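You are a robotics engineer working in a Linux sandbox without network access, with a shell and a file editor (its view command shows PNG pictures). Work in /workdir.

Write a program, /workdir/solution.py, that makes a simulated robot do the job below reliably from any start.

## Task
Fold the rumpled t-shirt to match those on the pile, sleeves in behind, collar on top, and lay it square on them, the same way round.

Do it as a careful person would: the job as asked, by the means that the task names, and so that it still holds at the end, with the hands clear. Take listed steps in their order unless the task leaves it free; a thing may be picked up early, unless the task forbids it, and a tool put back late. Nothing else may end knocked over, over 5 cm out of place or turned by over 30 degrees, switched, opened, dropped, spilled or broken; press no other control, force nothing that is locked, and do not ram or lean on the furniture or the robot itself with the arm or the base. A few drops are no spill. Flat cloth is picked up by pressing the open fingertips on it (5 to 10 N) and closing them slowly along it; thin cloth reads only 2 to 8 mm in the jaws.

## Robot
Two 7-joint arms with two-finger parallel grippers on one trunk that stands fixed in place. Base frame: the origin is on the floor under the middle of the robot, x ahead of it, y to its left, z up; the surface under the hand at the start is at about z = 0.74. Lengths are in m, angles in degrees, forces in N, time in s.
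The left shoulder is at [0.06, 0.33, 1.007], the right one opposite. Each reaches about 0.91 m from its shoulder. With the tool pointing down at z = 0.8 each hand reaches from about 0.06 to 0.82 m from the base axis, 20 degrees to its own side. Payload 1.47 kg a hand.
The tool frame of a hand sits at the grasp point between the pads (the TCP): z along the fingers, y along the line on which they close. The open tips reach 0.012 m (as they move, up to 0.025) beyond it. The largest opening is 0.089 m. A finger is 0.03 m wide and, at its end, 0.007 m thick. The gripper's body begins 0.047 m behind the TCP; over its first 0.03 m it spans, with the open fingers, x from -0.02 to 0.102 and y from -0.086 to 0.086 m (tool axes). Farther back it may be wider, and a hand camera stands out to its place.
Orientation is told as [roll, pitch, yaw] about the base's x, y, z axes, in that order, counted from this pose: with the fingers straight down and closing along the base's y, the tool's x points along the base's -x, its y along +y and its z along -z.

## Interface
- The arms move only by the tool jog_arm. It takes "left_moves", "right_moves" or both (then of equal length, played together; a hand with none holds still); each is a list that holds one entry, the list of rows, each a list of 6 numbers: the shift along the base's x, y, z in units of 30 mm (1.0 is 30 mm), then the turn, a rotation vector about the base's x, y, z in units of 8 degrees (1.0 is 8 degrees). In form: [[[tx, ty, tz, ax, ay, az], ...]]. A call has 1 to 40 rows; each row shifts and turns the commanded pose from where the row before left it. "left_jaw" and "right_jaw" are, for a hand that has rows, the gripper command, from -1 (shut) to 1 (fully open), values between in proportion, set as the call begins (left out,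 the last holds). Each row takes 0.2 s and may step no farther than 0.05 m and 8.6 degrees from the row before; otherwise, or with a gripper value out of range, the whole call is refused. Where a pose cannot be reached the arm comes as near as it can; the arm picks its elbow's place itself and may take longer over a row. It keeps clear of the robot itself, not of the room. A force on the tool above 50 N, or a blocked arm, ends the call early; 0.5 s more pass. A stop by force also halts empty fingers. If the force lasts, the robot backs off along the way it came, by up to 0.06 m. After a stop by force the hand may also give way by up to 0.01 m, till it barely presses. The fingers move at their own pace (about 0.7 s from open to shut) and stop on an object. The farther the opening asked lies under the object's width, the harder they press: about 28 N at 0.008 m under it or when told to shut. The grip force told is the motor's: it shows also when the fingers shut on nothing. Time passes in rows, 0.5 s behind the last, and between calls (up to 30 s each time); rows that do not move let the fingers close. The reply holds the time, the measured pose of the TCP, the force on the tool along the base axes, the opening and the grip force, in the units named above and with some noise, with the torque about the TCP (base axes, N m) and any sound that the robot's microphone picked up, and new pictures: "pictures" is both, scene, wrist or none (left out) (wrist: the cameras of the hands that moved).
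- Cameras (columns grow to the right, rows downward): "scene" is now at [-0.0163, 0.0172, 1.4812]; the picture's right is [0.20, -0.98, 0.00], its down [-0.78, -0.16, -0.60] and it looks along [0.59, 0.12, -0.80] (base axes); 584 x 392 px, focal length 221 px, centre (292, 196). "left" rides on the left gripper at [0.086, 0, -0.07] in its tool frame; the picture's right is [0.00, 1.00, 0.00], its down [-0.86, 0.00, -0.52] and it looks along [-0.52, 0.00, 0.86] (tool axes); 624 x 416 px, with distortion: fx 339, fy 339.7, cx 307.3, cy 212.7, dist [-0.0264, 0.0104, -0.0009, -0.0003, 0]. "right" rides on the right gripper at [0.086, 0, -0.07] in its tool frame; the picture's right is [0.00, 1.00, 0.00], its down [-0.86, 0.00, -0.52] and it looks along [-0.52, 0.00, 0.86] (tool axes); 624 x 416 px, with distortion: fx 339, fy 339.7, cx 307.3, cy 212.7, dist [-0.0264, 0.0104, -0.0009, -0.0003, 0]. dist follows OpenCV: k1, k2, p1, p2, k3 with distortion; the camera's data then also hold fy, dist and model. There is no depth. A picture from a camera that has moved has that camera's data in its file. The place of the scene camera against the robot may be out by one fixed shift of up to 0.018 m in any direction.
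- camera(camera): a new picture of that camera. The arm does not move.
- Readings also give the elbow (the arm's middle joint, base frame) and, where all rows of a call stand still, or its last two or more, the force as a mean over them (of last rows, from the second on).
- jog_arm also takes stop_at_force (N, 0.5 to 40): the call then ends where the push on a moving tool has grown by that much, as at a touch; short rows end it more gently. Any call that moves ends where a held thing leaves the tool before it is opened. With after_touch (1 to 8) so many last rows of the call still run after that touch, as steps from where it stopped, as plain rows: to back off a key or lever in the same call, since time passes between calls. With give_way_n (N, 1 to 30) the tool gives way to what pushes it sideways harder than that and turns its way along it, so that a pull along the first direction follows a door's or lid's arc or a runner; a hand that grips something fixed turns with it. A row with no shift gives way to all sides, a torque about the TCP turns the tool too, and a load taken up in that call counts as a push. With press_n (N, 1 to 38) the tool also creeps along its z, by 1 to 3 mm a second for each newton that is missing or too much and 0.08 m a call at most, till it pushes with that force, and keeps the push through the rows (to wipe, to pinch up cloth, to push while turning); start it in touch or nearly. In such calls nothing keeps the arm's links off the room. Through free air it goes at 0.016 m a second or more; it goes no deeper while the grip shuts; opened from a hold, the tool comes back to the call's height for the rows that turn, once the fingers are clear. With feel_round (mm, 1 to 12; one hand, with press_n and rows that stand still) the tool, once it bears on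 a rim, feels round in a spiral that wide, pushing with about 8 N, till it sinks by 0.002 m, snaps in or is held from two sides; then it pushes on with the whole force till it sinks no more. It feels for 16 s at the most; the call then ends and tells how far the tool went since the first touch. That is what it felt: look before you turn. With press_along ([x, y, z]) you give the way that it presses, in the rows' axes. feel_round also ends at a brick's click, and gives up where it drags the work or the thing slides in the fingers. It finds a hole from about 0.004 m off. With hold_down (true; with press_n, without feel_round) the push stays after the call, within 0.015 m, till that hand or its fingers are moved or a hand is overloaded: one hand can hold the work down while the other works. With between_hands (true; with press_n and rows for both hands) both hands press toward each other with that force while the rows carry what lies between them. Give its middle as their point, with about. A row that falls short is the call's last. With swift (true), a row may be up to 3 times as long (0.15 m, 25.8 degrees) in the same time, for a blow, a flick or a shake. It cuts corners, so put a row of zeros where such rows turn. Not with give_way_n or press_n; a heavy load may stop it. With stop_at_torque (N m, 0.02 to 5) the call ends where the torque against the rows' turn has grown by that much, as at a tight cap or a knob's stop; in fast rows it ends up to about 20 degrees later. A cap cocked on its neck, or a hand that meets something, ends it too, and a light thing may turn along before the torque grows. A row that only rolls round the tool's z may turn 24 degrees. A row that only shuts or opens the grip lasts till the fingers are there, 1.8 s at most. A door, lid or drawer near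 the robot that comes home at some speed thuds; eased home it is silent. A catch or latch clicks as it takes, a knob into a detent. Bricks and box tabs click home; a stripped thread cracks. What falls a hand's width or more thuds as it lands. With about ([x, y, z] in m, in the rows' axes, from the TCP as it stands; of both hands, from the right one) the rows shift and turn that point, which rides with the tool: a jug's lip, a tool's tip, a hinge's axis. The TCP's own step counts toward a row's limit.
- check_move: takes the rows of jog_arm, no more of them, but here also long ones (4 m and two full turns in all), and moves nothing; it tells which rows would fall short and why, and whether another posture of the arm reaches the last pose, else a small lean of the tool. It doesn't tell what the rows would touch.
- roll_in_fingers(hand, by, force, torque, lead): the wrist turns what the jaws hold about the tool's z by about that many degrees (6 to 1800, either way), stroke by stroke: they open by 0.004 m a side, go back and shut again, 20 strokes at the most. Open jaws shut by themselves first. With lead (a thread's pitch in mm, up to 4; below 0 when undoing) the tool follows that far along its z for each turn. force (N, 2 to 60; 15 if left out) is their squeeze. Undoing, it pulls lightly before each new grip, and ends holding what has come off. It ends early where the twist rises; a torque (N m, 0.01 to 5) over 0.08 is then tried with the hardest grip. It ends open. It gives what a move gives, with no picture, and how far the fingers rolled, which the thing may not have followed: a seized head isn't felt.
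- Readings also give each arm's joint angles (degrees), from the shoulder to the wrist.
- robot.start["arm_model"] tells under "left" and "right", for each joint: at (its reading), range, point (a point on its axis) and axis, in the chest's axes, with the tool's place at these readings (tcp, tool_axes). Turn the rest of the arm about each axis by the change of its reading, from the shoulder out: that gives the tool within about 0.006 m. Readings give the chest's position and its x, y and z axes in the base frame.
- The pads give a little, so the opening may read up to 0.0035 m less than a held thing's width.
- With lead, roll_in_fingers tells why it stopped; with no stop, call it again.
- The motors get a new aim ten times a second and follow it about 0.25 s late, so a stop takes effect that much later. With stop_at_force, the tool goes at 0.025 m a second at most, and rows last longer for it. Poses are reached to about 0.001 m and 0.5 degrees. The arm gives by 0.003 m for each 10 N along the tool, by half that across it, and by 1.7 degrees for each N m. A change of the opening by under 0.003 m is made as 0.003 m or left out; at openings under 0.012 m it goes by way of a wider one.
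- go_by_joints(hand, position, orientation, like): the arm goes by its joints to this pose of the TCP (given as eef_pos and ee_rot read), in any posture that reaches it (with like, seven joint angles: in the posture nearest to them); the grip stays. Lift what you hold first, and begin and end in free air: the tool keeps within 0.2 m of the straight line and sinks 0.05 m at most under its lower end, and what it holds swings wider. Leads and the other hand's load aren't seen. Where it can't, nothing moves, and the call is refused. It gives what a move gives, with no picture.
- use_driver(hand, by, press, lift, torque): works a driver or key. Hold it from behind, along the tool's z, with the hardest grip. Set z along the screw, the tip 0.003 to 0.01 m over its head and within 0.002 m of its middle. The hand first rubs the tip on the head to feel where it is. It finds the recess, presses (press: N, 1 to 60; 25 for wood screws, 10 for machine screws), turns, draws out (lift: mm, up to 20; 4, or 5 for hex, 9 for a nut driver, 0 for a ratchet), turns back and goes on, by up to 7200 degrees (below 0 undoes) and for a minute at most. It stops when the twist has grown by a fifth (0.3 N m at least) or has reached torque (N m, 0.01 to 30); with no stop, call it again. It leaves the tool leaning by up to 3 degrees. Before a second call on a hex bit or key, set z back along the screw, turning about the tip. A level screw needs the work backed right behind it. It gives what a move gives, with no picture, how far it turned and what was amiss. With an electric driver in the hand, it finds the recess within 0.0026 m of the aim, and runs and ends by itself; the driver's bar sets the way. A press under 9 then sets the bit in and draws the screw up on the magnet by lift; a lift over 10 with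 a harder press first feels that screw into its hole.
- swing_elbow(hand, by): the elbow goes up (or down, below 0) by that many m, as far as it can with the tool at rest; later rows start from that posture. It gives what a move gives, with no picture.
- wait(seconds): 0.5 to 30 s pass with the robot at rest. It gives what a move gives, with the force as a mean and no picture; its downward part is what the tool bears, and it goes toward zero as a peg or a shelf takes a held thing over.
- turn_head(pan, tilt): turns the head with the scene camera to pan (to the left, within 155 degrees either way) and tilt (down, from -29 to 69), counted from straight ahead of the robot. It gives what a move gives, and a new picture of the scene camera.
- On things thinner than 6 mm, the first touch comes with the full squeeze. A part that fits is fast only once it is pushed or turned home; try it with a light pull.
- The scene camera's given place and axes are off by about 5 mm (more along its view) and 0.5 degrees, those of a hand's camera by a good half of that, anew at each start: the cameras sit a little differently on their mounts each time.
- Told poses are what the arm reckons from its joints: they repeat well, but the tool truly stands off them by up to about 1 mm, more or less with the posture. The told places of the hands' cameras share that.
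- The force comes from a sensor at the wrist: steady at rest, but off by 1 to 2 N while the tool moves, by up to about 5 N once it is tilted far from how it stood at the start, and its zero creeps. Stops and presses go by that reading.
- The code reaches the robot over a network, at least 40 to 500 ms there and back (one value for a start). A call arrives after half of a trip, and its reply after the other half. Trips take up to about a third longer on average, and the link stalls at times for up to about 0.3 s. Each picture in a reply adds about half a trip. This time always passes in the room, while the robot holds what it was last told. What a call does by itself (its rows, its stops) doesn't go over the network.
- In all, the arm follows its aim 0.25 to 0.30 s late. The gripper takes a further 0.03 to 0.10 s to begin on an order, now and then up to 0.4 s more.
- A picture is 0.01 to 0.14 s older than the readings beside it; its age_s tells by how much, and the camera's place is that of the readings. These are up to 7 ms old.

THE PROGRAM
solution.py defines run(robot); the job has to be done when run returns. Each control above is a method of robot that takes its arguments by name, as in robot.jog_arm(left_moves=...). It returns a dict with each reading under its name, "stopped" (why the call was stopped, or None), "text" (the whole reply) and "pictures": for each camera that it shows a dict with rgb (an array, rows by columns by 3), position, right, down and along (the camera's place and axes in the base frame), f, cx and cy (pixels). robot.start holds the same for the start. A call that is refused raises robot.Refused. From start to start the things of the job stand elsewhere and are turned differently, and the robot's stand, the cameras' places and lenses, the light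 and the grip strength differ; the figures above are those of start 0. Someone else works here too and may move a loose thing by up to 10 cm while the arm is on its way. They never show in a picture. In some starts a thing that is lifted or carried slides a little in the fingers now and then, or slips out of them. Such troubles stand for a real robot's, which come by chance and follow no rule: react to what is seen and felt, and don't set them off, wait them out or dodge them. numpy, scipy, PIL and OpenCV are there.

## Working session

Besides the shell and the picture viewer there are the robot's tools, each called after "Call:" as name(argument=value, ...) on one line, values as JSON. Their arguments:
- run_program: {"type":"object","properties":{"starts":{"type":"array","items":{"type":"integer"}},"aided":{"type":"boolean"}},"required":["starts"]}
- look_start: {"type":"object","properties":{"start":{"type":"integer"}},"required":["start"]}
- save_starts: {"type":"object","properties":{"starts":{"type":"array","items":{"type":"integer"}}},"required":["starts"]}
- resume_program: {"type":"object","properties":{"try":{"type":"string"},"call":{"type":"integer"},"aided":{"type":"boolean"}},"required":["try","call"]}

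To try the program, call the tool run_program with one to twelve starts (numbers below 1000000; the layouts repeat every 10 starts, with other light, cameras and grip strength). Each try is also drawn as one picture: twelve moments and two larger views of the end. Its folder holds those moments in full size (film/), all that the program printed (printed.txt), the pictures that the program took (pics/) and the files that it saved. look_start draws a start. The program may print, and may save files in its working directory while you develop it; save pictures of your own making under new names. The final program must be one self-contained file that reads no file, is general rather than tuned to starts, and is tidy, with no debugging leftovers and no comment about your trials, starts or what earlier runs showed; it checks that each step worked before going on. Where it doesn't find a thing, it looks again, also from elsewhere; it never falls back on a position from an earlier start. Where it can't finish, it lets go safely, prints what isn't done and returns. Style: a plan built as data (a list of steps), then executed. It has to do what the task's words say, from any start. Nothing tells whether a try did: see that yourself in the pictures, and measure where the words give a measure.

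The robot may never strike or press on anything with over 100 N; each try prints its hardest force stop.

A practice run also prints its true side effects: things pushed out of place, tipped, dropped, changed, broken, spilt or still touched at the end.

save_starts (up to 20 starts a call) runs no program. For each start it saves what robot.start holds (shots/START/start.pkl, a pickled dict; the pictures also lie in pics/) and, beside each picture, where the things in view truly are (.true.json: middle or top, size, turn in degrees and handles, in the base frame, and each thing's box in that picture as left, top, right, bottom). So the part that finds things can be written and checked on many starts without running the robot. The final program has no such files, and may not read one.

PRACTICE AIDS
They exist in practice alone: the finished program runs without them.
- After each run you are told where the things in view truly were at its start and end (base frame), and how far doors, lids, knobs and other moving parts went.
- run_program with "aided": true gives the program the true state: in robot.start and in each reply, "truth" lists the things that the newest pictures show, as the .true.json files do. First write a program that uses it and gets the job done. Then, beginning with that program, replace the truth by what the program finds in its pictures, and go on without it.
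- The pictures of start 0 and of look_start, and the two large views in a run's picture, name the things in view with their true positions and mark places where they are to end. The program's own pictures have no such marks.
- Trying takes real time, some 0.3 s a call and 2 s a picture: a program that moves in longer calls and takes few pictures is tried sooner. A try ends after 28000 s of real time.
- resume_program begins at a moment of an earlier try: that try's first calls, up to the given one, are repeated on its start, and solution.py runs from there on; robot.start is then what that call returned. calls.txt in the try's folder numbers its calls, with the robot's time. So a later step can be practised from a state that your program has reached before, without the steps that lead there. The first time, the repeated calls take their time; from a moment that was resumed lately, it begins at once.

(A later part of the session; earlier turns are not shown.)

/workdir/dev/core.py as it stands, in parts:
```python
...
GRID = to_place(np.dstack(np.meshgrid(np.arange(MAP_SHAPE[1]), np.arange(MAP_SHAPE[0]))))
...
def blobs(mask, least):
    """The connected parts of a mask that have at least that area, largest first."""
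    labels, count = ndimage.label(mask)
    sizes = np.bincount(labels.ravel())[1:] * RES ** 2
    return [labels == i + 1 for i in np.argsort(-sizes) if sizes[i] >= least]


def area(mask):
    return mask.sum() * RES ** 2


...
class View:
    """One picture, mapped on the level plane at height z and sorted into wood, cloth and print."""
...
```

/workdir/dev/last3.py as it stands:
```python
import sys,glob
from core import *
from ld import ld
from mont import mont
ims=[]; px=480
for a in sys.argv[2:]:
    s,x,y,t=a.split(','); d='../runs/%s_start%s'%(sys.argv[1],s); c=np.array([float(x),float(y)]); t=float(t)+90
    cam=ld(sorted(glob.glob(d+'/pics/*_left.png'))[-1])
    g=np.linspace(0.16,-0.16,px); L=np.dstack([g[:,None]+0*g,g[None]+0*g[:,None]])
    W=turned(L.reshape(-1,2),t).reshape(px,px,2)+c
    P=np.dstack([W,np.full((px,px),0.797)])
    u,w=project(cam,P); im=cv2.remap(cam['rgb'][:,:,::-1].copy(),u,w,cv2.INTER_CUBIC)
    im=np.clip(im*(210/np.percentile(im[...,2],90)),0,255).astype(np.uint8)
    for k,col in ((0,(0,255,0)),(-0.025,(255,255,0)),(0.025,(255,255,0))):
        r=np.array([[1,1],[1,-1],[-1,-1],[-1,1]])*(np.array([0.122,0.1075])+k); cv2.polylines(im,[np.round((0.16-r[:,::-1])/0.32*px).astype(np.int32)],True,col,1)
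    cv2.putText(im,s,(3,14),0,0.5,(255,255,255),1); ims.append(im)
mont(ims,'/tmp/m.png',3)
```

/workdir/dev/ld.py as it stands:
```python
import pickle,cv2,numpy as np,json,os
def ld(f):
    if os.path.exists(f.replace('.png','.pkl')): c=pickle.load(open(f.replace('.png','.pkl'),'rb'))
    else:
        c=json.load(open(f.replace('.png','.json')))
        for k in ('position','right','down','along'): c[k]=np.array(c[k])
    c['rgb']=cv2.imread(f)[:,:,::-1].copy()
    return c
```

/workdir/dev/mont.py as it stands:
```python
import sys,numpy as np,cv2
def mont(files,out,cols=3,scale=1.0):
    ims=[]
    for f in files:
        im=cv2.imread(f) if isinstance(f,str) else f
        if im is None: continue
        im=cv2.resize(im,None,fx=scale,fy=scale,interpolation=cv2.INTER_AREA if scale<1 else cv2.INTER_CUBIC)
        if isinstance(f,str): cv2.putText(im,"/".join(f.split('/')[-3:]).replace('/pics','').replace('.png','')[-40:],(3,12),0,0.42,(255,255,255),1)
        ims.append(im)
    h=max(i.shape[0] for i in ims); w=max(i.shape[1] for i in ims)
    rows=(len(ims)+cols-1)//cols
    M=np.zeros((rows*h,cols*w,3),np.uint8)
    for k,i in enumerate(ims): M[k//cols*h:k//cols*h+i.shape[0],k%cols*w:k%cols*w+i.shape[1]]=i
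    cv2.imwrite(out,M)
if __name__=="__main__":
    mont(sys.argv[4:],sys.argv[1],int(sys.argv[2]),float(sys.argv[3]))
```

```bash
cd /workdir/dev; A="120,.552,.512,-88 121,.600,.609,-89 122,.457,.508,-88 123,.454,.410,-87 124,.548,.510,-88 125,.502,.361,-87 126,.557,.609,-87 127,.507,.610,-88 128,.509,.611,-88 129,.407,.358,-90"; python3 last2.py 060 $A; sed -i 's/px=480/px=380/; s/mont(ims,.\/tmp\/m.png.,3)/mont(ims,"\/tmp\/m.png",4)/' last3.py; python3 last3.py 060 $A
```

```text
120 Box 235 x 213 jut 4 | outline extent beyond top shirt: near -3 far 1 right 2 left 0 print y 4
121 Box 233 x 203 jut 1 | outline extent beyond top shirt: near 0 far -6 right -5 left -2 print y -4
122 Box 241 x 212 jut 3 | outline extent beyond top shirt: near 3 far -1 right -3 left 6 print y -1
123 Box 244 x 217 jut 3 | outline extent beyond top shirt: near 4 far 2 right 1 left 7 print y -13
124 Box 240 x 215 jut 3 | outline extent beyond top shirt: near -6 far 9 right 2 left 2 print y -2
125 Box 240 x 218 jut 3 | outline extent beyond top shirt: near 3 far 0 right -1 left 10 print y 2
126 Box 243 x 222 jut 3 | outline extent beyond top shirt: near 8 far -4 right 0 left 13 print y 3
127 Box 241 x 207 jut 4 | outline extent beyond top shirt: near 2 far -1 right -2 left 2 print y 2
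128 Box 245 x 207 jut 4 | outline extent beyond top shirt: near 8 far 2 right -5 left 4 print y -1
129 Box 240 x 213 jut 2 | outline extent beyond top shirt: near -3 far 7 right 6 left -5 print y 2
```

View /tmp/m.png

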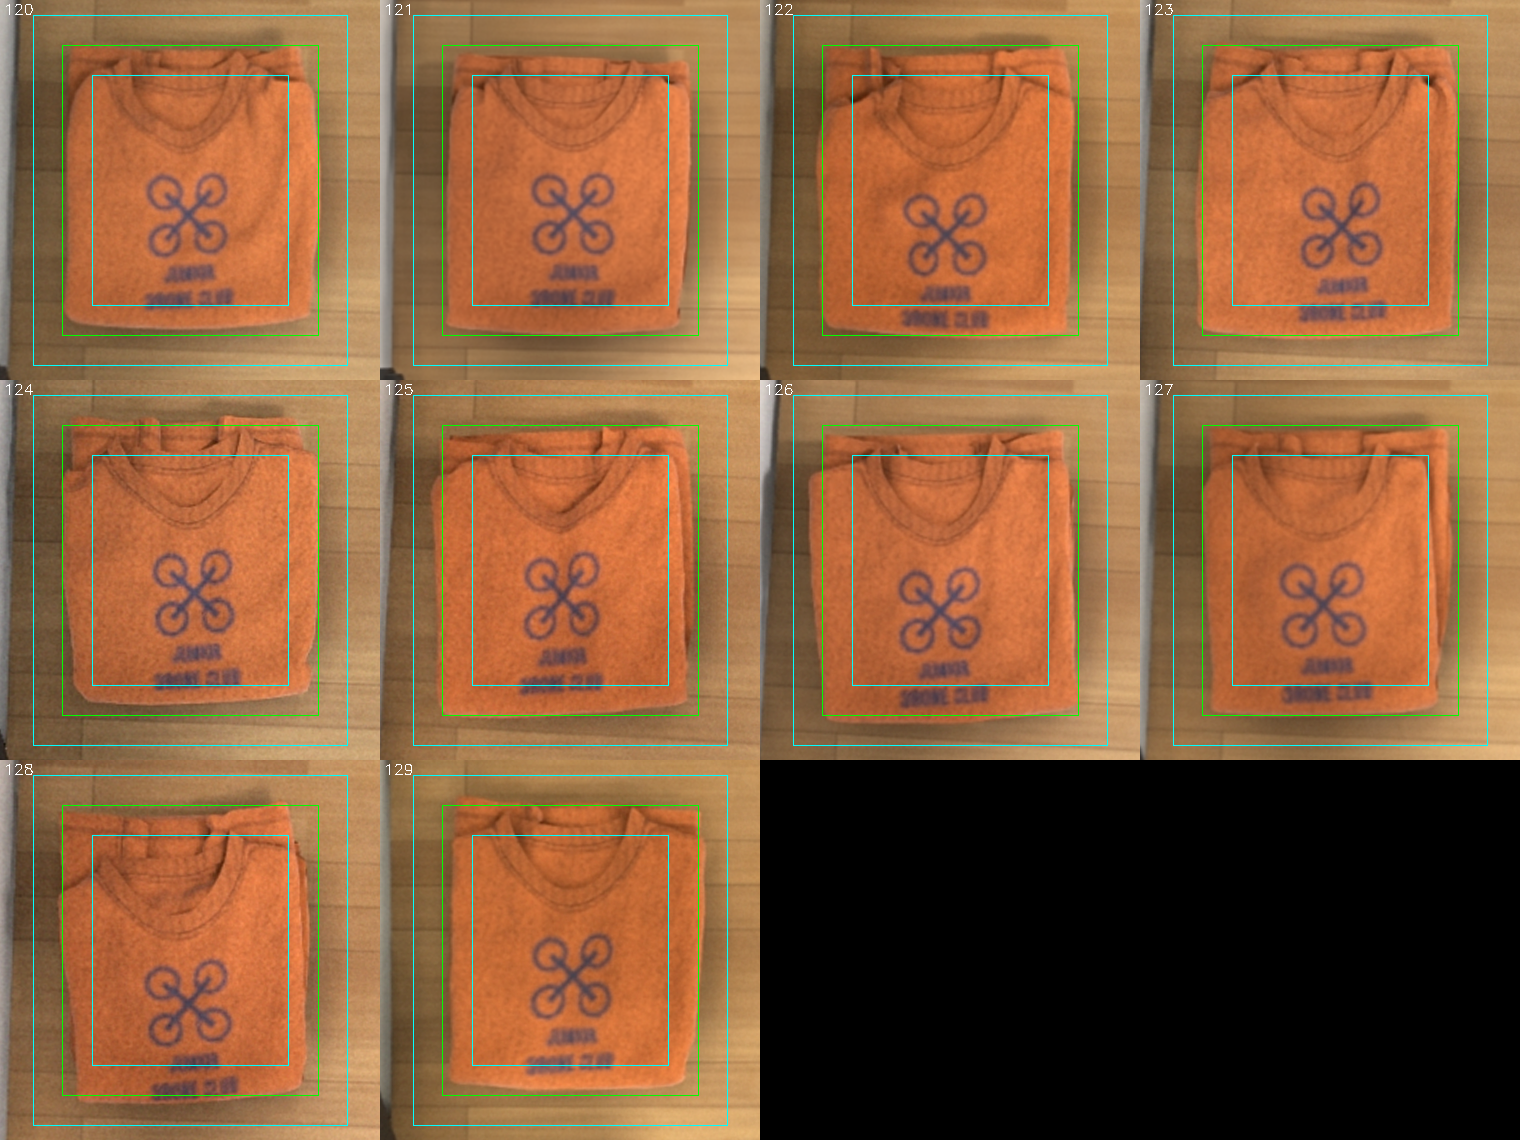

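View /workdir/runs/060_start121/film.png

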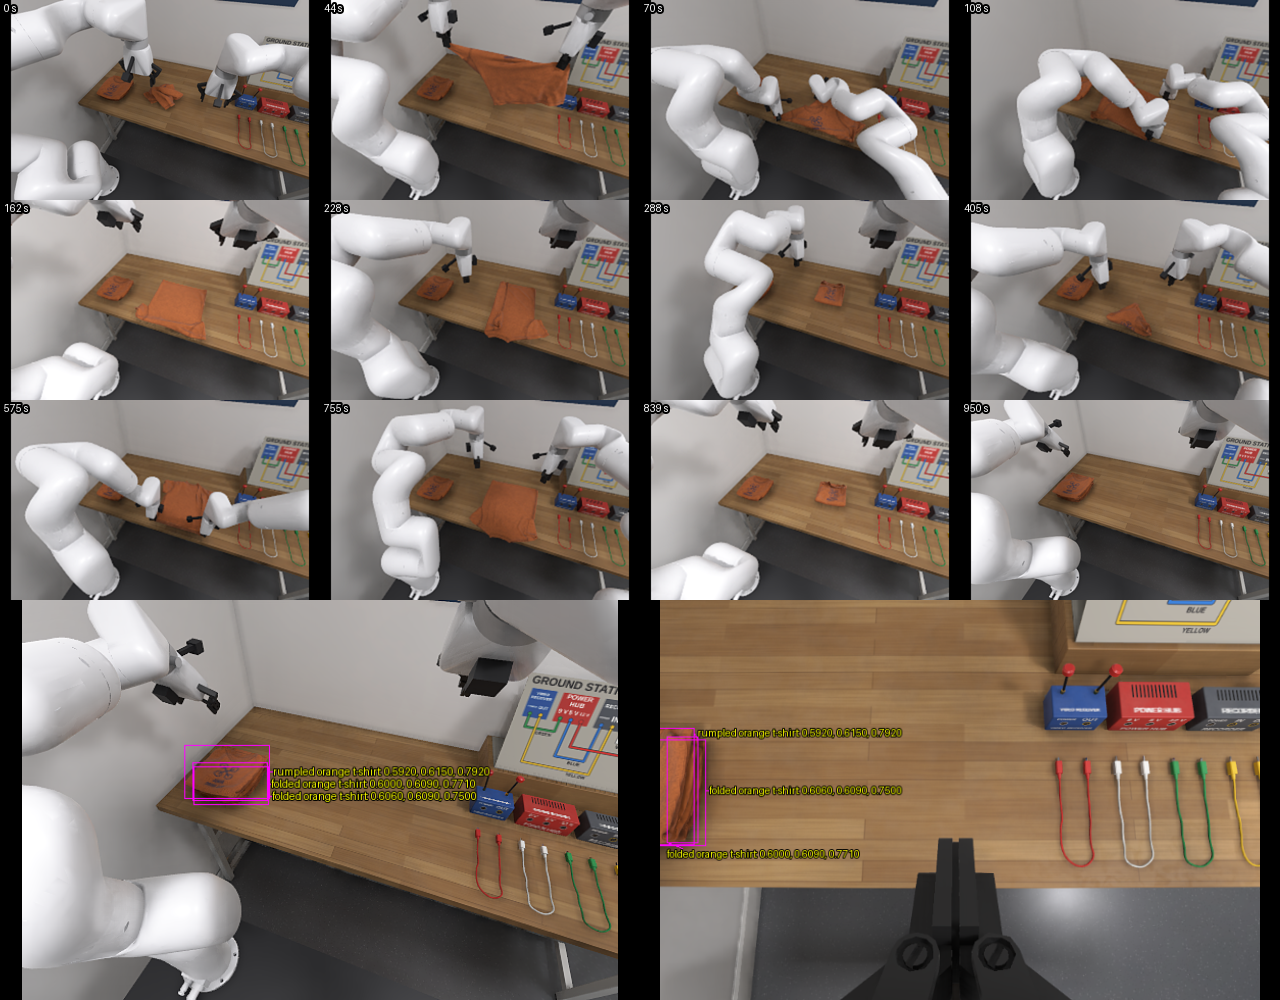

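```bash
cd /workdir; grep -n "limit\|at 5[0-9] N" runs/*/printed.txt | cut -c1-330 | head -20; cat runs/059_start112/calls.txt | sed -n 95,150p | tr '\n' ';'; echo; ls runs/059_start112/pics | tr '\n' ' '; echo; tail -62 runs/060_start125/calls.txt | tr '\n' ';'; ls runs/060_start125/pics | tail -14 | tr '\n' ' '
```

```text
runs/004_start2/printed.txt:25:13 jog_arm t 39.5 real 48.9 stop stopped in row 6 (right hand): the force on the tool passed its limit at 50 N (the readings are from after the stop); the commanded pose is now the measured one |l [0.5018, 0.3699, 1.2412] [-6.3, -0.8, 78.6] F[-1.0, -6.5, 0.1] o0.0032 g25.1 |r [0.4931, -0.136, 1.237
runs/057_start107/printed.txt:1:While trying to take the shirt off the pile: a move ended early (stopped in row 11 (right hand): the force on the tool passed its limit at 69 N (the readings are from after the stop) (hand on the other arm); the commanded pose is now the measured one).
runs/059_start112/printed.txt:1:While trying to slide the pile up to the shirt: a move ended early (stopped in row 19 (left hand): the force on the tool passed its limit at 50 N (the readings are from after the stop); the commanded pose is now the measured one).
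runs/060_start125/printed.txt:3:While trying to slide the pile up to the shirt: a move ended early (stopped in row 15 (left hand): the force on the tool passed its limit at 50 N (the readings are from after the stop); the commanded pose is now the measured one).
95 236.9 s jog_arm;96 238.5 s jog_arm;97 239.7 s jog_arm;98 243.8 s go_by_joints;99 244.6 s go_by_joints;100 246.0 s jog_arm;101 247.1 s go_by_joints;102 247.8 s go_by_joints;103 248.6 s jog_arm;104 249.6 s go_by_joints;105 250.3 s go_by_joints;106 251.1 s jog_arm;107 255.9 s go_by_joints;108 257.3 s jog_arm;109 260.3 s jog_arm;110 261.5 s jog_arm;111 263.2 s jog_arm;112 265.1 s jog_arm;113 269.9 s go_by_joints;114 270.7 s go_by_joints;115 272.1 s jog_arm;116 273.1 s go_by_joints;117 273.9 s go_by_joints;118 274.6 s jog_arm;119 279.8 s go_by_joints;120 281.7 s go_by_joints;121 283.9 s jog_arm;122 285.0 s jog_arm;123 286.1 s jog_arm;124 288.7 s jog_arm;125 289.7 s jog_arm;126 293.2 s jog_arm;127 295.2 s jog_arm;128 296.3 s jog_arm;129 301.7 s go_by_joints;130 302.5 s go_by_joints;131 305.1 s go_by_joints;132 306.2 s jog_arm;133 310.7 s go_by_joints;134 313.1 s jog_arm;135 322.4 s jog_arm;136 331.7 s jog_arm;137 337.8 s jog_arm;138 339.4 s jog_arm;139 340.9 s jog_arm;140 345.0 s go_by_joints;141 345.8 s go_by_joints;142 347.0 s jog_arm;143 351.4 s go_by_joints;144 353.2 s jog_arm;145 356.2 s jog_arm;146 361.3 s jog_arm;147 363.7 s jog_arm;148 365.1 s jog_arm;149 367.5 s go_by_joints;150 368.6 s jog_arm;
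000_left.json 000_left.png 000_right.json 000_right.png 000_scene.json 000_scene.png 004_left.json 004_left.png 004_right.json 004_right.png 006_left.json 006_left.png 010_left.json 010_left.png 010_right.json 010_right.png 031_left.json 031_left.png 031_right.json 031_right.png 051_left.json 051_left.png 051_right.json 051_right.png 070_left.json 070_left.png 070_right.json 070_right.png 085_left.json 085_left.png 085_right.json 085_right.png 101_left.json 101_left.png 101_right.json 101_right.png 115_left.json 115_left.png 115_right.json 115_right.png 117_left.json 117_left.png 128_left.json 128_left.png 128_right.json 128_right.png 131_left.json 131_left.png 131_right.json 131_right.png 135_left.json 135_left.png 135_right.json 135_right.png 145_left.json 145_left.png 145_right.json 145_right.png 148_left.json 148_left.png 148_right.json 148_right.png 164_left.json 164_left.png 164_right.json 164_right.png 176_left.json 176_left.png 176_right.json 176_right.png 185_left.json 185_left.png 
370 931.1 s jog_arm;371 937.1 s jog_arm;372 941.0 s jog_arm;373 943.8 s jog_arm;374 945.8 s jog_arm;375 947.9 s go_by_joints;376 950.4 s go_by_joints;377 952.4 s jog_arm;378 954.2 s go_by_joints;379 955.4 s jog_arm;380 958.3 s go_by_joints;381 960.4 s jog_arm;382 964.2 s jog_arm;383 967.8 s jog_arm;384 969.4 s jog_arm;385 970.5 s jog_arm;386 973.5 s go_by_joints;387 974.9 s jog_arm;388 975.9 s jog_arm;389 976.9 s jog_arm;390 980.0 s go_by_joints;391 981.4 s jog_arm;392 984.5 s jog_arm;393 985.9 s jog_arm;394 987.4 s jog_arm;395 988.8 s jog_arm;396 991.5 s go_by_joints;397 992.9 s jog_arm;398 993.9 s jog_arm;399 996.1 s go_by_joints;400 999.0 s go_by_joints;401 1001.1 s jog_arm;402 1002.8 s jog_arm;403 1004.2 s jog_arm;404 1006.8 s jog_arm;405 1007.8 s jog_arm;406 1010.7 s jog_arm;407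 1012.5 s jog_arm;408 1013.7 s jog_arm;409 1015.7 s go_by_joints;410 1021.0 s go_by_joints;411 1021.8 s go_by_joints;412 1023.0 s jog_arm;413 1026.0 s go_by_joints;414 1027.4 s jog_arm;415 1036.7 s jog_arm;416 1045.3 s jog_arm;417 1050.8 s jog_arm;418 1052.6 s jog_arm;419 1054.5 s jog_arm;420 1057.3 s go_by_joints;421 1058.1 s go_by_joints;422 1058.9 s go_by_joints;423 1060.8 s jog_arm;424 1063.9 s go_by_joints;425 1065.5 s jog_arm;426 1068.5 s jog_arm;427 1072.3 s jog_arm;428 1073.9 s jog_arm;429 1075.1 s jog_arm;430 1077.6 s go_by_joints;431 1078.8 s jog_arm;450_left.json 450_left.png 450_right.json 450_right.png 465_left.json 465_left.png 465_right.json 465_right.png 476_left.json 476_left.png 476_right.json 476_right.png 485_left.json 485_left.png 
```

```bash
cd /workdir/dev; cat resume.py; cat dbg.py | head -60; cat x_tow.py | head -60; cat ld.py
```

```text
# ---- resume harness
ARM0 = {'arm_model': {'left': {'at': [51.68, -31.92, -17.38, 121.56, -9.06, 89.19, -143.02], 'range': [[-175.0, 175.0], [-116.0, 118.0], [-175.0, 175.0], [-3.0, 181.0], [-175.0, 175.0], [-95.0, 178.0], [-175.0, 175.0]], 'point': [[0.06, 0.33, 0.0], [0.06, 0.33, 0.0], [-0.0361, 0.4515, 0.2487], [0.0026, 0.4279, 0.2752], [0.2846, 0.2313, 0.3468], [0.2846, 0.2313, 0.3468], [0.3453, 0.1856, 0.2498]], 'axis': [[0.0, 0.0, -1.0], [0.7845, 0.6201, 0.0], [0.3279, -0.4148, -0.8488], [0.5914, 0.7907, -0.158], [-0.7993, 0.6007, 0.0142], [0.6008, 0.7994, -0.0005], [0.0003, 0.0004, 1.0]], 'slides': [False, False, False, False, False, False, False], 'tcp': [0.3453, 0.1855, 0.1], 'tool_axes': [[-1.0, -0.0009, 0.0003], [-0.0009, 1.0, -0.0004], [-0.0003, -0.0004, -1.0]]}, 'right': {'at': [24.33, 0.55, 4.17, 104.36, -0.06, 75.12, -151.56], 'range': [[-175.0, 175.0], [-116.0, 118.0], [-175.0, 175.0], [-3.0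, 181.0], [-175.0, 175.0], [-95.0, 178.0], [-175.0, 175.0]], 'point': [[0.06, -0.33, 0.0], [0.06, -0.33, 0.0], [0.0626, -0.3288, 0.293], [0.1087, -0.3038, 0.2925], [0.4171, -0.1363, 0.2793], [0.4171, -0.1363, 0.2793], [0.4838, -0.1001, 0.1823]], 'axis': [[0.0, 0.0, 1.0], [-0.412, 0.9112, 0.0], [0.0087, 0.0039, 1.0], [-0.4772, 0.8788, 0.0007], [0.8491, 0.4613, -0.2572], [-0.4775, 0.8786, -0.0004], [-0.0002, -0.0005, -1.0]], 'slides': [False, False, False, False, False, False, False], 'tcp': [0.4838, -0.1002, 0.0325], 'tool_axes': [[-1.0, -0.0013, 0.0002], [-0.0013, 1.0, -0.0005], [-0.0002, -0.0005, -1.0]]}}, 'chest position': [-0.0001, -0.0001, 1.0071]}
LAY = {0:(0.35,0.69,(0.555,0.507),-0.33),4:(0.35,0.69,(0.555,0.507),-0.33),1:(0.40,0.79,(0.604,0.607),-0.23),2:(0.25,0.69,(0.454,0.507),-0.33),3:(0.25,0.59,(0.454,0.407),-0.43),5:(0.30,0.54,(0.504,0.357),-0.48),6:(0.35,0.79,(0.555,0.607),-0.23),7:(0.30,0.79,(0.504,0.607),-0.23),8:(0.30,0.79,(0.504,0.607),-0.23),9:(0.20,0.54,(0.404,0.357),-0.48)}
def resumed(robot, L):
    class P:
        start = {**ARM0, **robot.start}
        def __getattr__(s, k): return getattr(robot, k)
    J = Job(P()); f, w, p, r = LAY[L]
    rect = np.array([[-.114, -.104], [.114, -.104], [.114, .104], [-.114, .104]])
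    class B: front = f; wall = w; left = p[1] - 0.11; right = r; pile_at = np.array(p); middle = (left + r) / 2; pile_mask = drawn(rect * 1.25 + p + [0.01, 0.03])
    J.bench = b = B; J.hands.wall, J.near, J.middle = w, max(f + 0.02, 0.33), b.middle
    J.width = 0.216; J.centre = float(np.clip(0, b.right + 0.3, b.left - 0.3))
    J.pile = Box(drawn(rect + p + [0, 0.003]), 0)
    return J
def run(robot):
    try:
        log("variant", V)
        experiment(robot)
    except Exception:
        import traceback
        log("ERR", traceback.format_exc())

# ---- development only
import time, pickle, os
_LOG = open("log.txt", "w")
def log(*a):
    print(*a, file=_LOG, flush=True)
_call = Hands.call
_N = [0]
def _logged(self, name, **k):
    t = time.time(); o = _call(self, name, **k); _N[0] += 1; l = self.now
    log(_N[0], name, "t", l["time"], "real %.1f" % (time.time() - t), "stop", o.get("stopped"),
        *[f"|{h[0]} {l[h+'_eef_pos']} {l[h+'_ee_rot']} F{l[h+'_wrist_force']} o{l[h+'_opening']} g{l[h+'_gripper_force']} E{l[h+'_elbow']} J{l[h+'_joint angles']}" for h in HANDS])
    extra = [x for x in o["text"].split("\n") if ":" not in x[:28] and not x.startswith(("stopped", "left joints allow", "right joints allow"))]
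    if extra: log("   text", extra)
    for t in o.get("truth", []) or []:
        if "own_corners" in t: log("   truth", {a: t[a] for a in t if a not in ("name", "box")})
        elif 'folded' in t['name'] and o.get('pictures'): log('   piletruth', {a: t[a] for a in t if a not in ('name', 'box')})
    for c, p in (o.get("pictures") or {}).items():
        cv2.imwrite(f"c{_N[0]:03d}_{c}.png", p["rgb"][:, :, ::-1])
        pickle.dump({a: b for a, b in p.items() if a != "rgb"}, open(f"c{_N[0]:03d}_{c}.pkl", "wb"))
    if _N[0] > 520: raise KeyboardInterrupt('enough')
    return o
Hands.call = _logged
def fitlog(f):
    log("fit", f.origin.round(3), round(f.angle, 1), "miss %.4f warp %.4f overlap %.3f" % (f.miss, f.warp, f.overlap))


def boxlog(name, job, b):
    mark = b.own(GRID[job.print].mean(0)).round(3) if job.print.any() else None
    log(name, b.middle.round(3), b.size.round(3), "angle %.1f flare %.1f jut %.3f %.3f" % (b.angle, b.flare, *b.jut), "print %.4f" % area(job.print), mark,
        "creases %.0f" % (job.creases(~grown(job.print, 0.012)) * 1e4))



def tow(self):
    box, pile, arm, ray = self.box, self.pile, self.arm["left"], V["ray"]
    out = toward(box.angle + ray)
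    corner = box.edge[np.argmax((box.edge - box.middle) @ out - 3 * np.abs((box.edge - box.middle) @ turned(out, 90)))]
    start = corner - out * V["tow"][1]
    grip, lever = arm.pinch_pose(start, heading(out), V["tow"][0]) + UP * 0.006, np.linalg.norm(start - box.middle)
    back = 0.009 / lever
    ways = np.array([out, toward(pile.angle + ray)])
    ends = box.middle - ways[0] * back, pile.place(box.own(start) + V["offset"]) - ways[1] * (back + lever)
    route = [grip]
    if V["path"]:
        rear, last = ends[0], start
        for xy, z in [(start, 0.05)] + [(pile.place([x, y]), z) for x, y, z in V["path"]] + [(pile.place(box.own(start) + V["offset"]), V["end"])]:
            for f in np.linspace(0, 1, 30):
                at = last + (xy - last) * f
                rear = at - unit(at - rear) * (back + lever)
            last = xy
            lean = np.interp(self.hands.wall - xy[1], [0.09, 0.25], [22, 0])
            route.append(arm.leaning(xy, TABLE + z, grip[3] + wrapped(heading(xy - rear) - heading(out))) + [0, 0, 0, 0, 0, lean])
    else:
        curve = CubicHermiteSpline([0, 1], ends, ways * np.linalg.norm(ends[1] - ends[0]) * np.array(V["tangent"])[:, None])
        t = np.linspace(0, 1, V["n"] + 1)
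        for rear, way in zip(curve(t), curve(t, 1)):
            xy = rear + unit(way) * (back + lever)
            gap = np.max(np.abs(pile.own(xy)) - pile.size / 2)
            z = min(np.interp(gap, [0.05, 0.13], [V["high"], 0.05]), 0.08 + 2.5 * np.linalg.norm(rear - ends[1]))
            lean = np.interp(self.hands.wall - xy[1], [0.09, 0.25], [22, 0])
            route.append(arm.leaning(xy, TABLE + z, grip[3] + wrapped(heading(way) - heading(out))) + [0, 0, 0, 0, 0, lean])
    log("tow", np.round(route, 3)[:, :4].tolist())
    if V["watch"]:
        p = pose((0.42, 0.22), 1.15, 240, toward(55) * 55)
        self.hands.prepare([{"right": [p, p + UP * 0.01]}])
    routes = self.take([{"left": route}], V["tow"][0])
    if V["watch"]:
        self.hands.carry(part(routes, 0, V["watch"]), speed=V["speed"])
        for i in range(V["watch"], len(route) - 1):
            self.hands.carry(part(routes, i, i + 1), speed=V["speed"])
            self.hands.call("camera", camera="right")
    else:
        self.hands.carry(routes, speed=V["speed"])
    self.let_go({"left": (0, 0)})

def experiment(robot):
    J = resumed(robot, V["L"])
    J.look()
    J.box = boxlog(Box(J.mask, 0))
    tow(J)
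    J.see_pile()
V.update(L=1, ray=139, n=6, tangent=(1, 1), high=0.115, speed=0.6, watch=0, path=None, end=0.08, offset=np.array([0.0, -0.005]))
import pickle,cv2,numpy as np,json,os
def ld(f):
    if os.path.exists(f.replace('.png','.pkl')): c=pickle.load(open(f.replace('.png','.pkl'),'rb'))
    else:
        c=json.load(open(f.replace('.png','.json')))
        for k in ('position','right','down','along'): c[k]=np.array(c[k])
    c['rgb']=cv2.imread(f)[:,:,::-1].copy()
    return c
```

```bash
cd /workdir; sed -n 78,98p runs/059_start112/calls.txt | tr '\n' ';'; echo; cat > /tmp/probe.py <<'EOF'
import cv2
def run(robot):
    print(robot.start["text"])
    r = robot.wait(seconds=0.5); print(r["text"])
    r = robot.turn_head(pan=0, tilt=65)
    robot.camera(camera="left"); robot.camera(camera="right")
    print(r.get("truth"))
EOF
cp /tmp/probe.py solution.py
```

```text
78 197.8 s go_by_joints;79 199.5 s go_by_joints;80 201.6 s jog_arm;81 202.7 s jog_arm;82 203.9 s jog_arm;83 206.7 s jog_arm;84 210.4 s jog_arm;85 213.5 s jog_arm;86 215.5 s jog_arm;87 217.8 s go_by_joints;88 220.8 s go_by_joints;89 221.9 s jog_arm;90 223.8 s go_by_joints;91 224.9 s jog_arm;92 228.4 s go_by_joints;93 229.7 s jog_arm;94 232.8 s jog_arm;95 236.9 s jog_arm;96 238.5 s jog_arm;97 239.7 s jog_arm;98 243.8 s go_by_joints;
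```

Call:
resume_program(try="059_start112", call=95, aided=true)

```text
start 112: the program ran to its end; ended at 239 s after 4 calls; force stops 1, the hardest at 50 N; side effects: club pile was pushed out of place; picture: runs/061_start112/film.png
truly, at the start (base frame, m): rumpled orange t-shirt middle [0.518, 0.03, 0.766], its own corners (two of the hem, then the upper outer ends) [[0.46, 0.018, 0.746], [0.494, 0.059, 0.742], [0.521, -0.004, 0.741], [0.545, 0.174, 0.747]], the middle of its top edge [0.565, 0.06, 0.742], 20% lying open; folded orange t-shirt middle [0.455, 0.507, 0.771], turned -89.0 degrees; red plug middle [0.498, -0.35, 0.746], turned -90.0 degrees; folded orange t-shirt middle [0.463, 0.512, 0.75], turned -91.0 degrees
truly, at the end (base frame, m): rumpled orange t-shirt middle [0.685, -0.002, 0.754], its own corners (two of the hem, then the upper outer ends) [[0.796, 0.029, 0.75], [0.79, -0.042, 0.746], [0.695, 0.026, 0.745], [0.667, 0.084, 0.753]], the middle of its top edge [0.789, -0.019, 0.747], 26% lying open; folded orange t-shirt middle [0.433, 0.07, 0.75], turned -96.0 degrees; folded orange t-shirt middle [0.423, 0.072, 0.771], turned -94.0 degrees
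time: 236.9
left_eef_pos: [0.4283, 0.193, 0.7568]
left_ee_rot: [-0.1, -0.1, 89.3]
left_wrist_force: [0.2, 0.1, 0.0]
left_torque: [0.0, 0.04, 0.0]
left_opening: 0.0889
left_gripper_force: 0.0
left_joint angles: [5.9, 11.2, 13.6, 145.1, -6.8, 24.1, -65.3]
left_elbow: [0.1651, 0.3071, 1.2839]
right_eef_pos: [0.34, -0.1269, 1.2999]
right_ee_rot: [0.0, 42.0, 180.0]
right_wrist_force: [0.2, 2.3, -0.2]
right_torque: [-0.25, -0.02, -0.21]
right_opening: 0.0
right_gripper_force: 22.8
right_joint angles: [37.2, -39.0, 10.5, 110.1, -23.4, 78.8, 45.7]
right_elbow: [-0.061, -0.4101, 1.267]
left joints allow a turn about the tool's z of: [150.0, -290.0]
chest position: [-0.0001, 0.0, 1.0071]
chest axes: [[1.0, 0.0, 0.0], [0.0, 1.0, 0.0], [0.0, 0.0, 1.0]]
head pan, tilt: [1.4, 53.6]
stops so far: 1, the hardest at 50 N
stopped in row 19 (left hand): the force on the tool passed its limit at 50 N (the readings are from after the stop); the commanded pose is now the measured one
time: 238.0
left_eef_pos: [0.4283, 0.1934, 0.757]
left_ee_rot: [-0.1, -0.1, 89.3]
left_wrist_force: [0.1, 0.2, 0.0]
left_mean force: [-0.1, -0.03, -0.15]
left_torque: [-0.02, 0.03, 0.0]
left_opening: 0.0889
left_gripper_force: 0.0
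left_joint angles: [5.8, 11.2, 13.6, 145.1, -6.7, 24.1, -65.4]
left_elbow: [0.1649, 0.307, 1.2851]
right_eef_pos: [0.34, -0.1267, 1.3]
right_ee_rot: [0.0, 42.0, 180.0]
right_wrist_force: [0.1, 2.3, -0.1]
right_mean force: [0.03, 2.39, -0.02]
right_torque: [-0.24, -0.03, -0.21]
right_opening: 0.0
right_gripper_force: 22.7
right_joint angles: [37.2, -39.0, 10.5, 110.1, -23.4, 78.8, 45.7]
right_elbow: [-0.061, -0.4101, 1.267]
chest position: [-0.0001, 0.0, 1.0071]
chest axes: [[1.0, 0.0, 0.0], [0.0, 1.0, 0.0], [0.0, 0.0, 1.0]]
head pan, tilt: [1.4, 53.6]
stops so far: 1, the hardest at 50 N
[{'name': 'rumpled orange t-shirt', 'centre': [0.685, -0.002, 0.754], 'corners': [[0.58, -0.099, 0.763], [0.8, -0.116, 0.742], [0.809, 0.089, 0.742], [0.588, 0.1, 0.766]], 'top_z': 0.782, 'own_corners': [[0.796, 0.029, 0.75], [0.79, -0.042, 0.746], [0.695, 0.026, 0.745], [0.667, 0.084, 0.753]], 'lies_open': 0.26, 'neck': [0.789, -0.019, 0.747]}, {'name': 'folded orange t-shirt', 'centre': [0.433, 0.07, 0.75], 'size': [0.215, 0.244, 0.021], 'yaw': -96.0, 'tilt': 0, 'foot_top_z': [0.738, 0.762]}, {'name': 'folded orange t-shirt', 'centre': [0.423, 0.072, 0.771], 'size': [0.215, 0.244, 0.021], 'yaw': -94.0, 'tilt': 0, 'foot_top_z': [0.761, 0.781]}]
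```

```bash
cd /workdir; cp dev/final_v3.py solution.py; ls runs/061_start112/pics; cd dev; python3 - <<'EOF'
import cv2,glob
from mont import mont
f=sorted(glob.glob('../runs/061_start112/pics/*.png'))[-3:]
print(f)
ims=[cv2.resize(cv2.imread(x),(936,624),interpolation=cv2.INTER_CUBIC) for x in f]
mont(ims,'/tmp/m.png',2)
EOF
```

```text
126_scene.json
126_scene.png
127_left.json
127_left.png
128_right.json
128_right.png
['../runs/061_start112/pics/126_scene.png', '../runs/061_start112/pics/127_left.png', '../runs/061_start112/pics/128_right.png']
```

View /tmp/m.png

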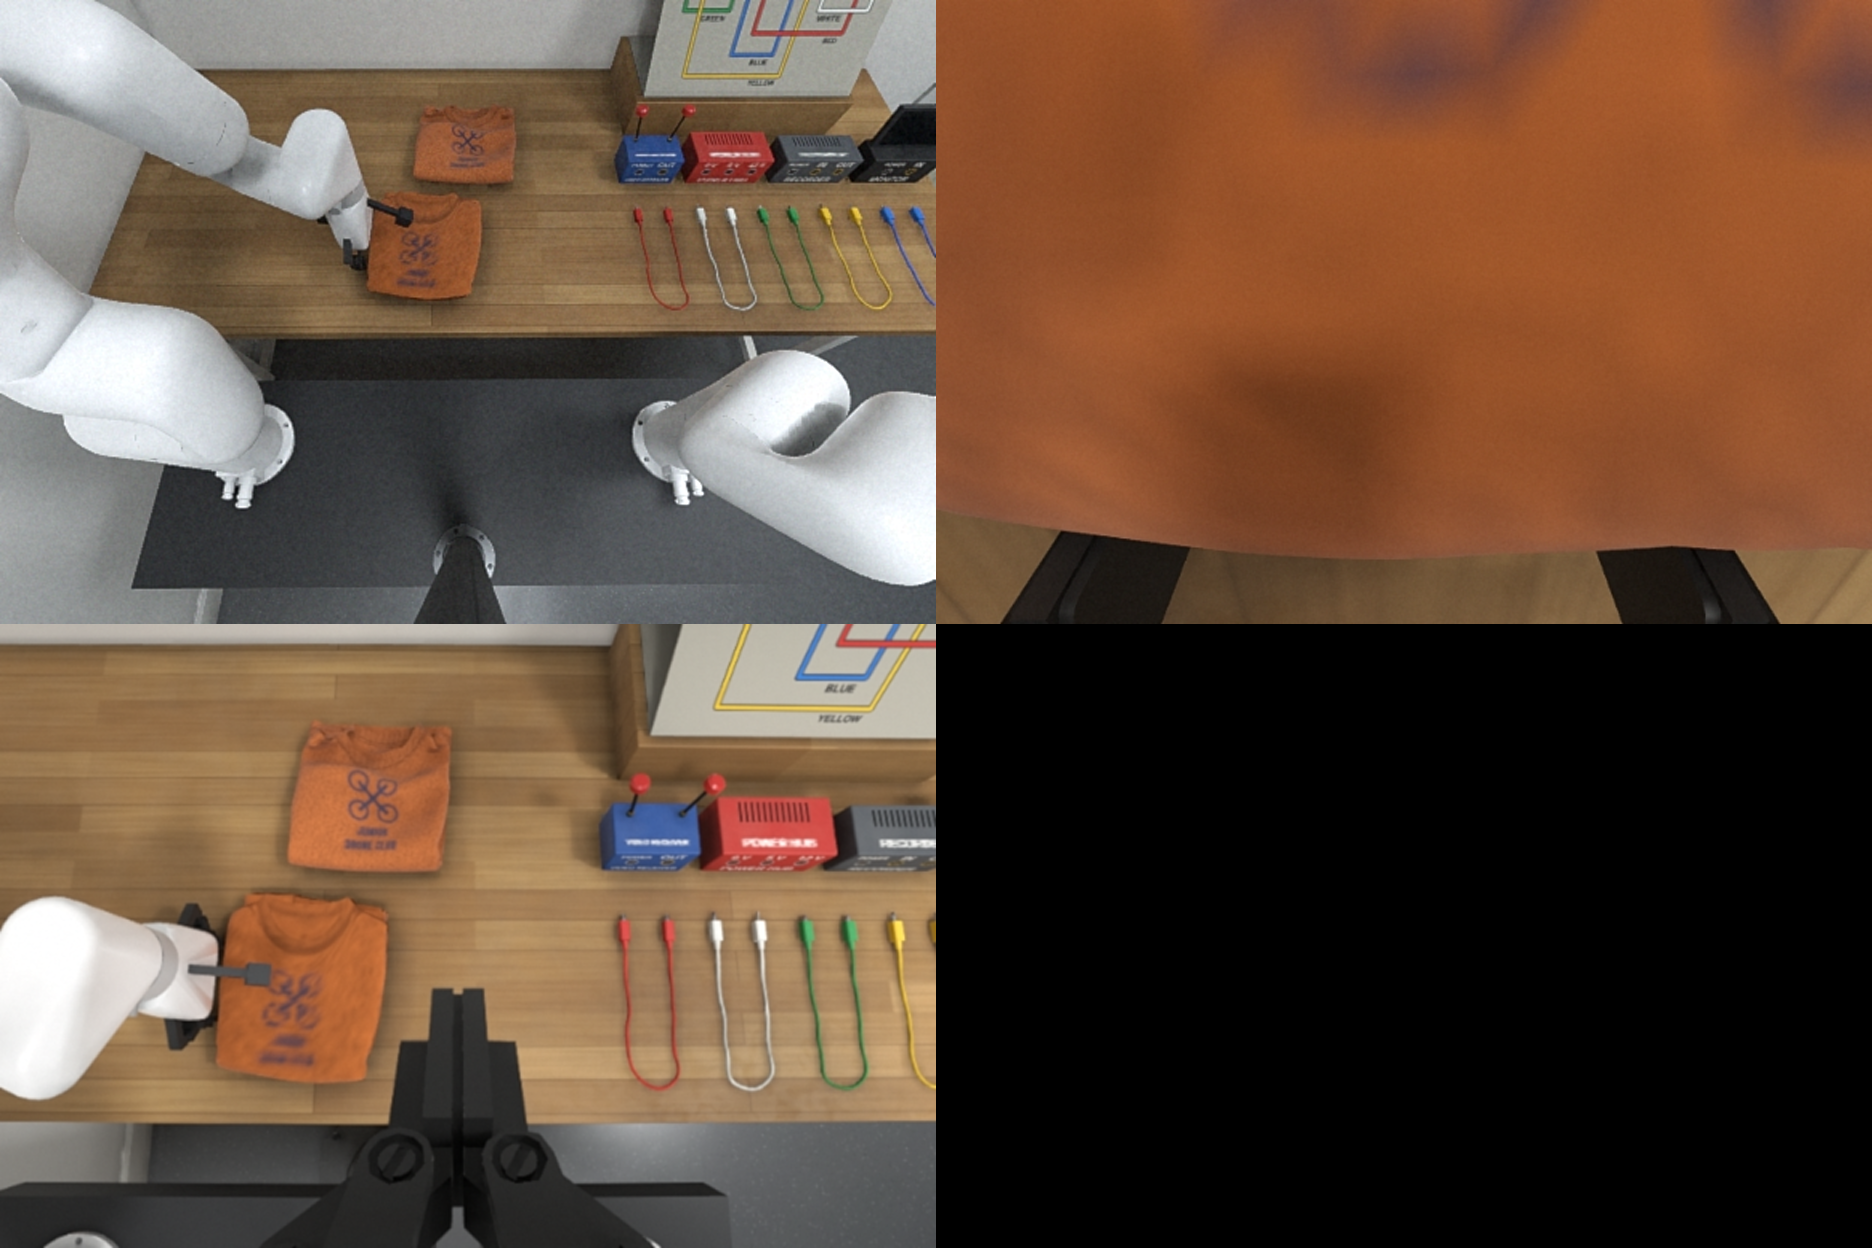

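```bash
cd /workdir; ls runs/060_start125/pics/*.png | tail -22 | xargs -n1 basename | tr '\n' ' '; cd dev; python3 - <<'EOF'
import glob,cv2,numpy as np
from core import *
from ld import ld
from mont import mont
fs=sorted(glob.glob('../runs/060_start125/pics/*_right.png'))[-7:]
ims=[]
for f in fs:
    cam=ld(f); v=View(cam,0.77)
    print(f,[ (GRID[m].mean(0).round(3).tolist(), round(area(m),3)) for m in blobs(v.cloth,0.02)])
    ims.append(cv2.resize(cam['rgb'][:,:,::-1].copy(),(468,312)))
mont(ims,'/tmp/m.png',4)
EOF
grep -n "stop_at_force\|force" ../runs/04[0-9]*/log.txt 2>/dev/null | grep -i "stopped" | grep -v "grew\|touch" | cut -c1-260 | head -20
```

```text
403_left.png 403_right.png 416_left.png 416_right.png 428_left.png 428_right.png 430_left.png 439_left.png 439_right.png 440_left.png 440_right.png 441_left.png 441_right.png 449_left.png 449_right.png 450_left.png 450_right.png 465_left.png 465_right.png 476_left.png 476_right.png 485_left.png ../runs/060_start125/pics/439_right.png [([0.427, 0.05], np.float64(0.047)), ([0.667, -0.041], np.float64(0.046))]
../runs/060_start125/pics/440_right.png [([0.427, 0.05], np.float64(0.047)), ([0.667, -0.041], np.float64(0.046))]
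../runs/060_start125/pics/441_right.png [([0.427, 0.05], np.float64(0.047)), ([0.667, -0.041], np.float64(0.046))]
../runs/060_start125/pics/449_right.png [([0.403, -0.043], np.float64(0.047)), ([0.667, -0.041], np.float64(0.046))]
../runs/060_start125/pics/450_right.png [([0.403, -0.043], np.float64(0.048)), ([0.667, -0.041], np.float64(0.046))]
../runs/060_start125/pics/465_right.png [([0.403, -0.033], np.float64(0.058))]
../runs/060_start125/pics/476_right.png [([0.402, -0.033], np.float64(0.059))]
../runs/040_start66/log.txt:13:5 jog_arm t 319.1 real 10.8 stop stopped in row 2 (left hand): the force on the tool changed by as much as was asked; the commanded pose now lies on the row's line, as far along as the tool got |l [0.4761, 0.6776, 0.8137] [0.4, -
../runs/040_start66/log.txt:19:8 jog_arm t 324.8 real 9.3 stop stopped in row 2 (left hand): the force on the tool changed by as much as was asked; the commanded pose now lies on the row's line, as far along as the tool got |l [0.4752, 0.6426, 0.8135] [0.5, -0
../runs/040_start66/log.txt:25:11 jog_arm t 329.9 real 13.9 stop stopped in row 2 (left hand): the force on the tool changed by as much as was asked; the commanded pose now lies on the row's line, as far along as the tool got |l [0.4754, 0.6069, 0.8106] [0.3, 
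../runs/040_start66/log.txt:31:14 jog_arm t 334.4 real 12.1 stop stopped in row 2 (left hand): the force on the tool changed by as much as was asked; the commanded pose now lies on the row's line, as far along as the tool got |l [0.475, 0.5729, 0.8099] [0.3, 0
../runs/040_start66/log.txt:37:17 jog_arm t 338.9 real 11.9 stop stopped in row 2 (left hand): the force on the tool changed by as much as was asked; the commanded pose now lies on the row's line, as far along as the tool got |l [0.4764, 0.5373, 0.8118] [0.2, 
../runs/040_start66/log.txt:50:22 jog_arm t 346.8 real 12.2 stop stopped in row 2 (left hand): the force on the tool changed by as much as was asked; the commanded pose now lies on the row's line, as far along as the tool got |l [0.5559, 0.6779, 0.8152] [-0.1,
../runs/040_start66/log.txt:56:25 jog_arm t 352.5 real 12.7 stop stopped in row 2 (left hand): the force on the tool changed by as much as was asked; the commanded pose now lies on the row's line, as far along as the tool got |l [0.5559, 0.6426, 0.8155] [-0.1,
../runs/040_start66/log.txt:62:28 jog_arm t 357.5 real 11.9 stop stopped in row 2 (left hand): the force on the tool changed by as much as was asked; the commanded pose now lies on the row's line, as far along as the tool got |l [0.5562, 0.6064, 0.8115] [-0.2,
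../runs/040_start66/log.txt:68:31 jog_arm t 362.6 real 11.7 stop stopped in row 2 (left hand): the force on the tool changed by as much as was asked; the commanded pose now lies on the row's line, as far along as the tool got |l [0.5555, 0.5717, 0.8111] [0.0, 
../runs/040_start66/log.txt:74:34 jog_arm t 368.2 real 14.2 stop stopped in row 2 (left hand): the force on the tool changed by as much as was asked; the commanded pose now lies on the row's line, as far along as the tool got |l [0.5559, 0.5368, 0.8133] [0.0, 
../runs/044_start70/log.txt:45:16 jog_arm t 39.6 real 38.0 stop stopped in row 4 (left hand): the force on the tool changed by as much as was asked; the commanded pose now lies on the row's line, as far along as the tool got |l [0.4999, 0.2844, 1.1978] [-0.1, 
../runs/044_start70/log.txt:82:30 jog_arm t 74.8 real 16.5 stop stopped in row 2 (left hand): the force on the tool changed by as much as was asked; the commanded pose now lies on the row's line, as far along as the tool got |l [0.4985, 0.2986, 1.1973] [-0.1, 
../runs/044_start70/log.txt:119:44 jog_arm t 109.3 real 8.5 stop stopped in row 1 (left hand): the force on the tool changed by as much as was asked; the commanded pose now lies on the row's line, as far along as the tool got |l [0.4979, 0.1762, 1.2374] [0.0, 
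../runs/044_start71/log.txt:45:16 jog_arm t 47.0 real 43.8 stop stopped in row 3 (right hand): the force on the tool changed by as much as was asked; the commanded pose now lies on the row's line, as far along as the tool got |l [0.4994, 0.37, 1.1987] [-0.1, -
../runs/044_start71/log.txt:82:30 jog_arm t 82.7 real 19.4 stop stopped in row 2 (left hand): the force on the tool changed by as much as was asked; the commanded pose now lies on the row's line, as far along as the tool got |l [0.4986, 0.3908, 1.1986] [-0.1, 
../runs/044_start71/log.txt:119:44 jog_arm t 120.2 real 23.2 stop stopped in row 2 (left hand): the force on the tool changed by as much as was asked; the commanded pose now lies on the row's line, as far along as the tool got |l [0.4982, 0.2505, 1.2374] [0.3,
../runs/044_start71/log.txt:157:58 jog_arm t 163.0 real 14.8 stop stopped in row 1 (left hand): the force on the tool changed by as much as was asked; the commanded pose now lies on the row's line, as far along as the tool got |l [0.4975, 0.3551, 1.1976] [0.4,
../runs/044_start71/log.txt:195:72 jog_arm t 202.0 real 20.1 stop stopped in row 1 (left hand): the force on the tool changed by as much as was asked; the commanded pose now lies on the row's line, as far along as the tool got |l [0.4993, 0.2376, 1.2358] [0.2,
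../runs/044_start71/log.txt:233:86 jog_arm t 237.9 real 12.6 stop stopped in row 1 (right hand): the force on the tool changed by as much as was asked; the commanded pose now lies on the row's line, as far along as the tool got |l [0.4989, 0.2373, 1.2369] [-0.
../runs/044_start71/log.txt:271:100 jog_arm t 279.0 real 15.8 stop stopped in row 1 (left hand): the force on the tool changed by as much as was asked; the commanded pose now lies on the row's line, as far along as the tool got |l [0.4983, 0.3549, 1.1966] [0.3
```

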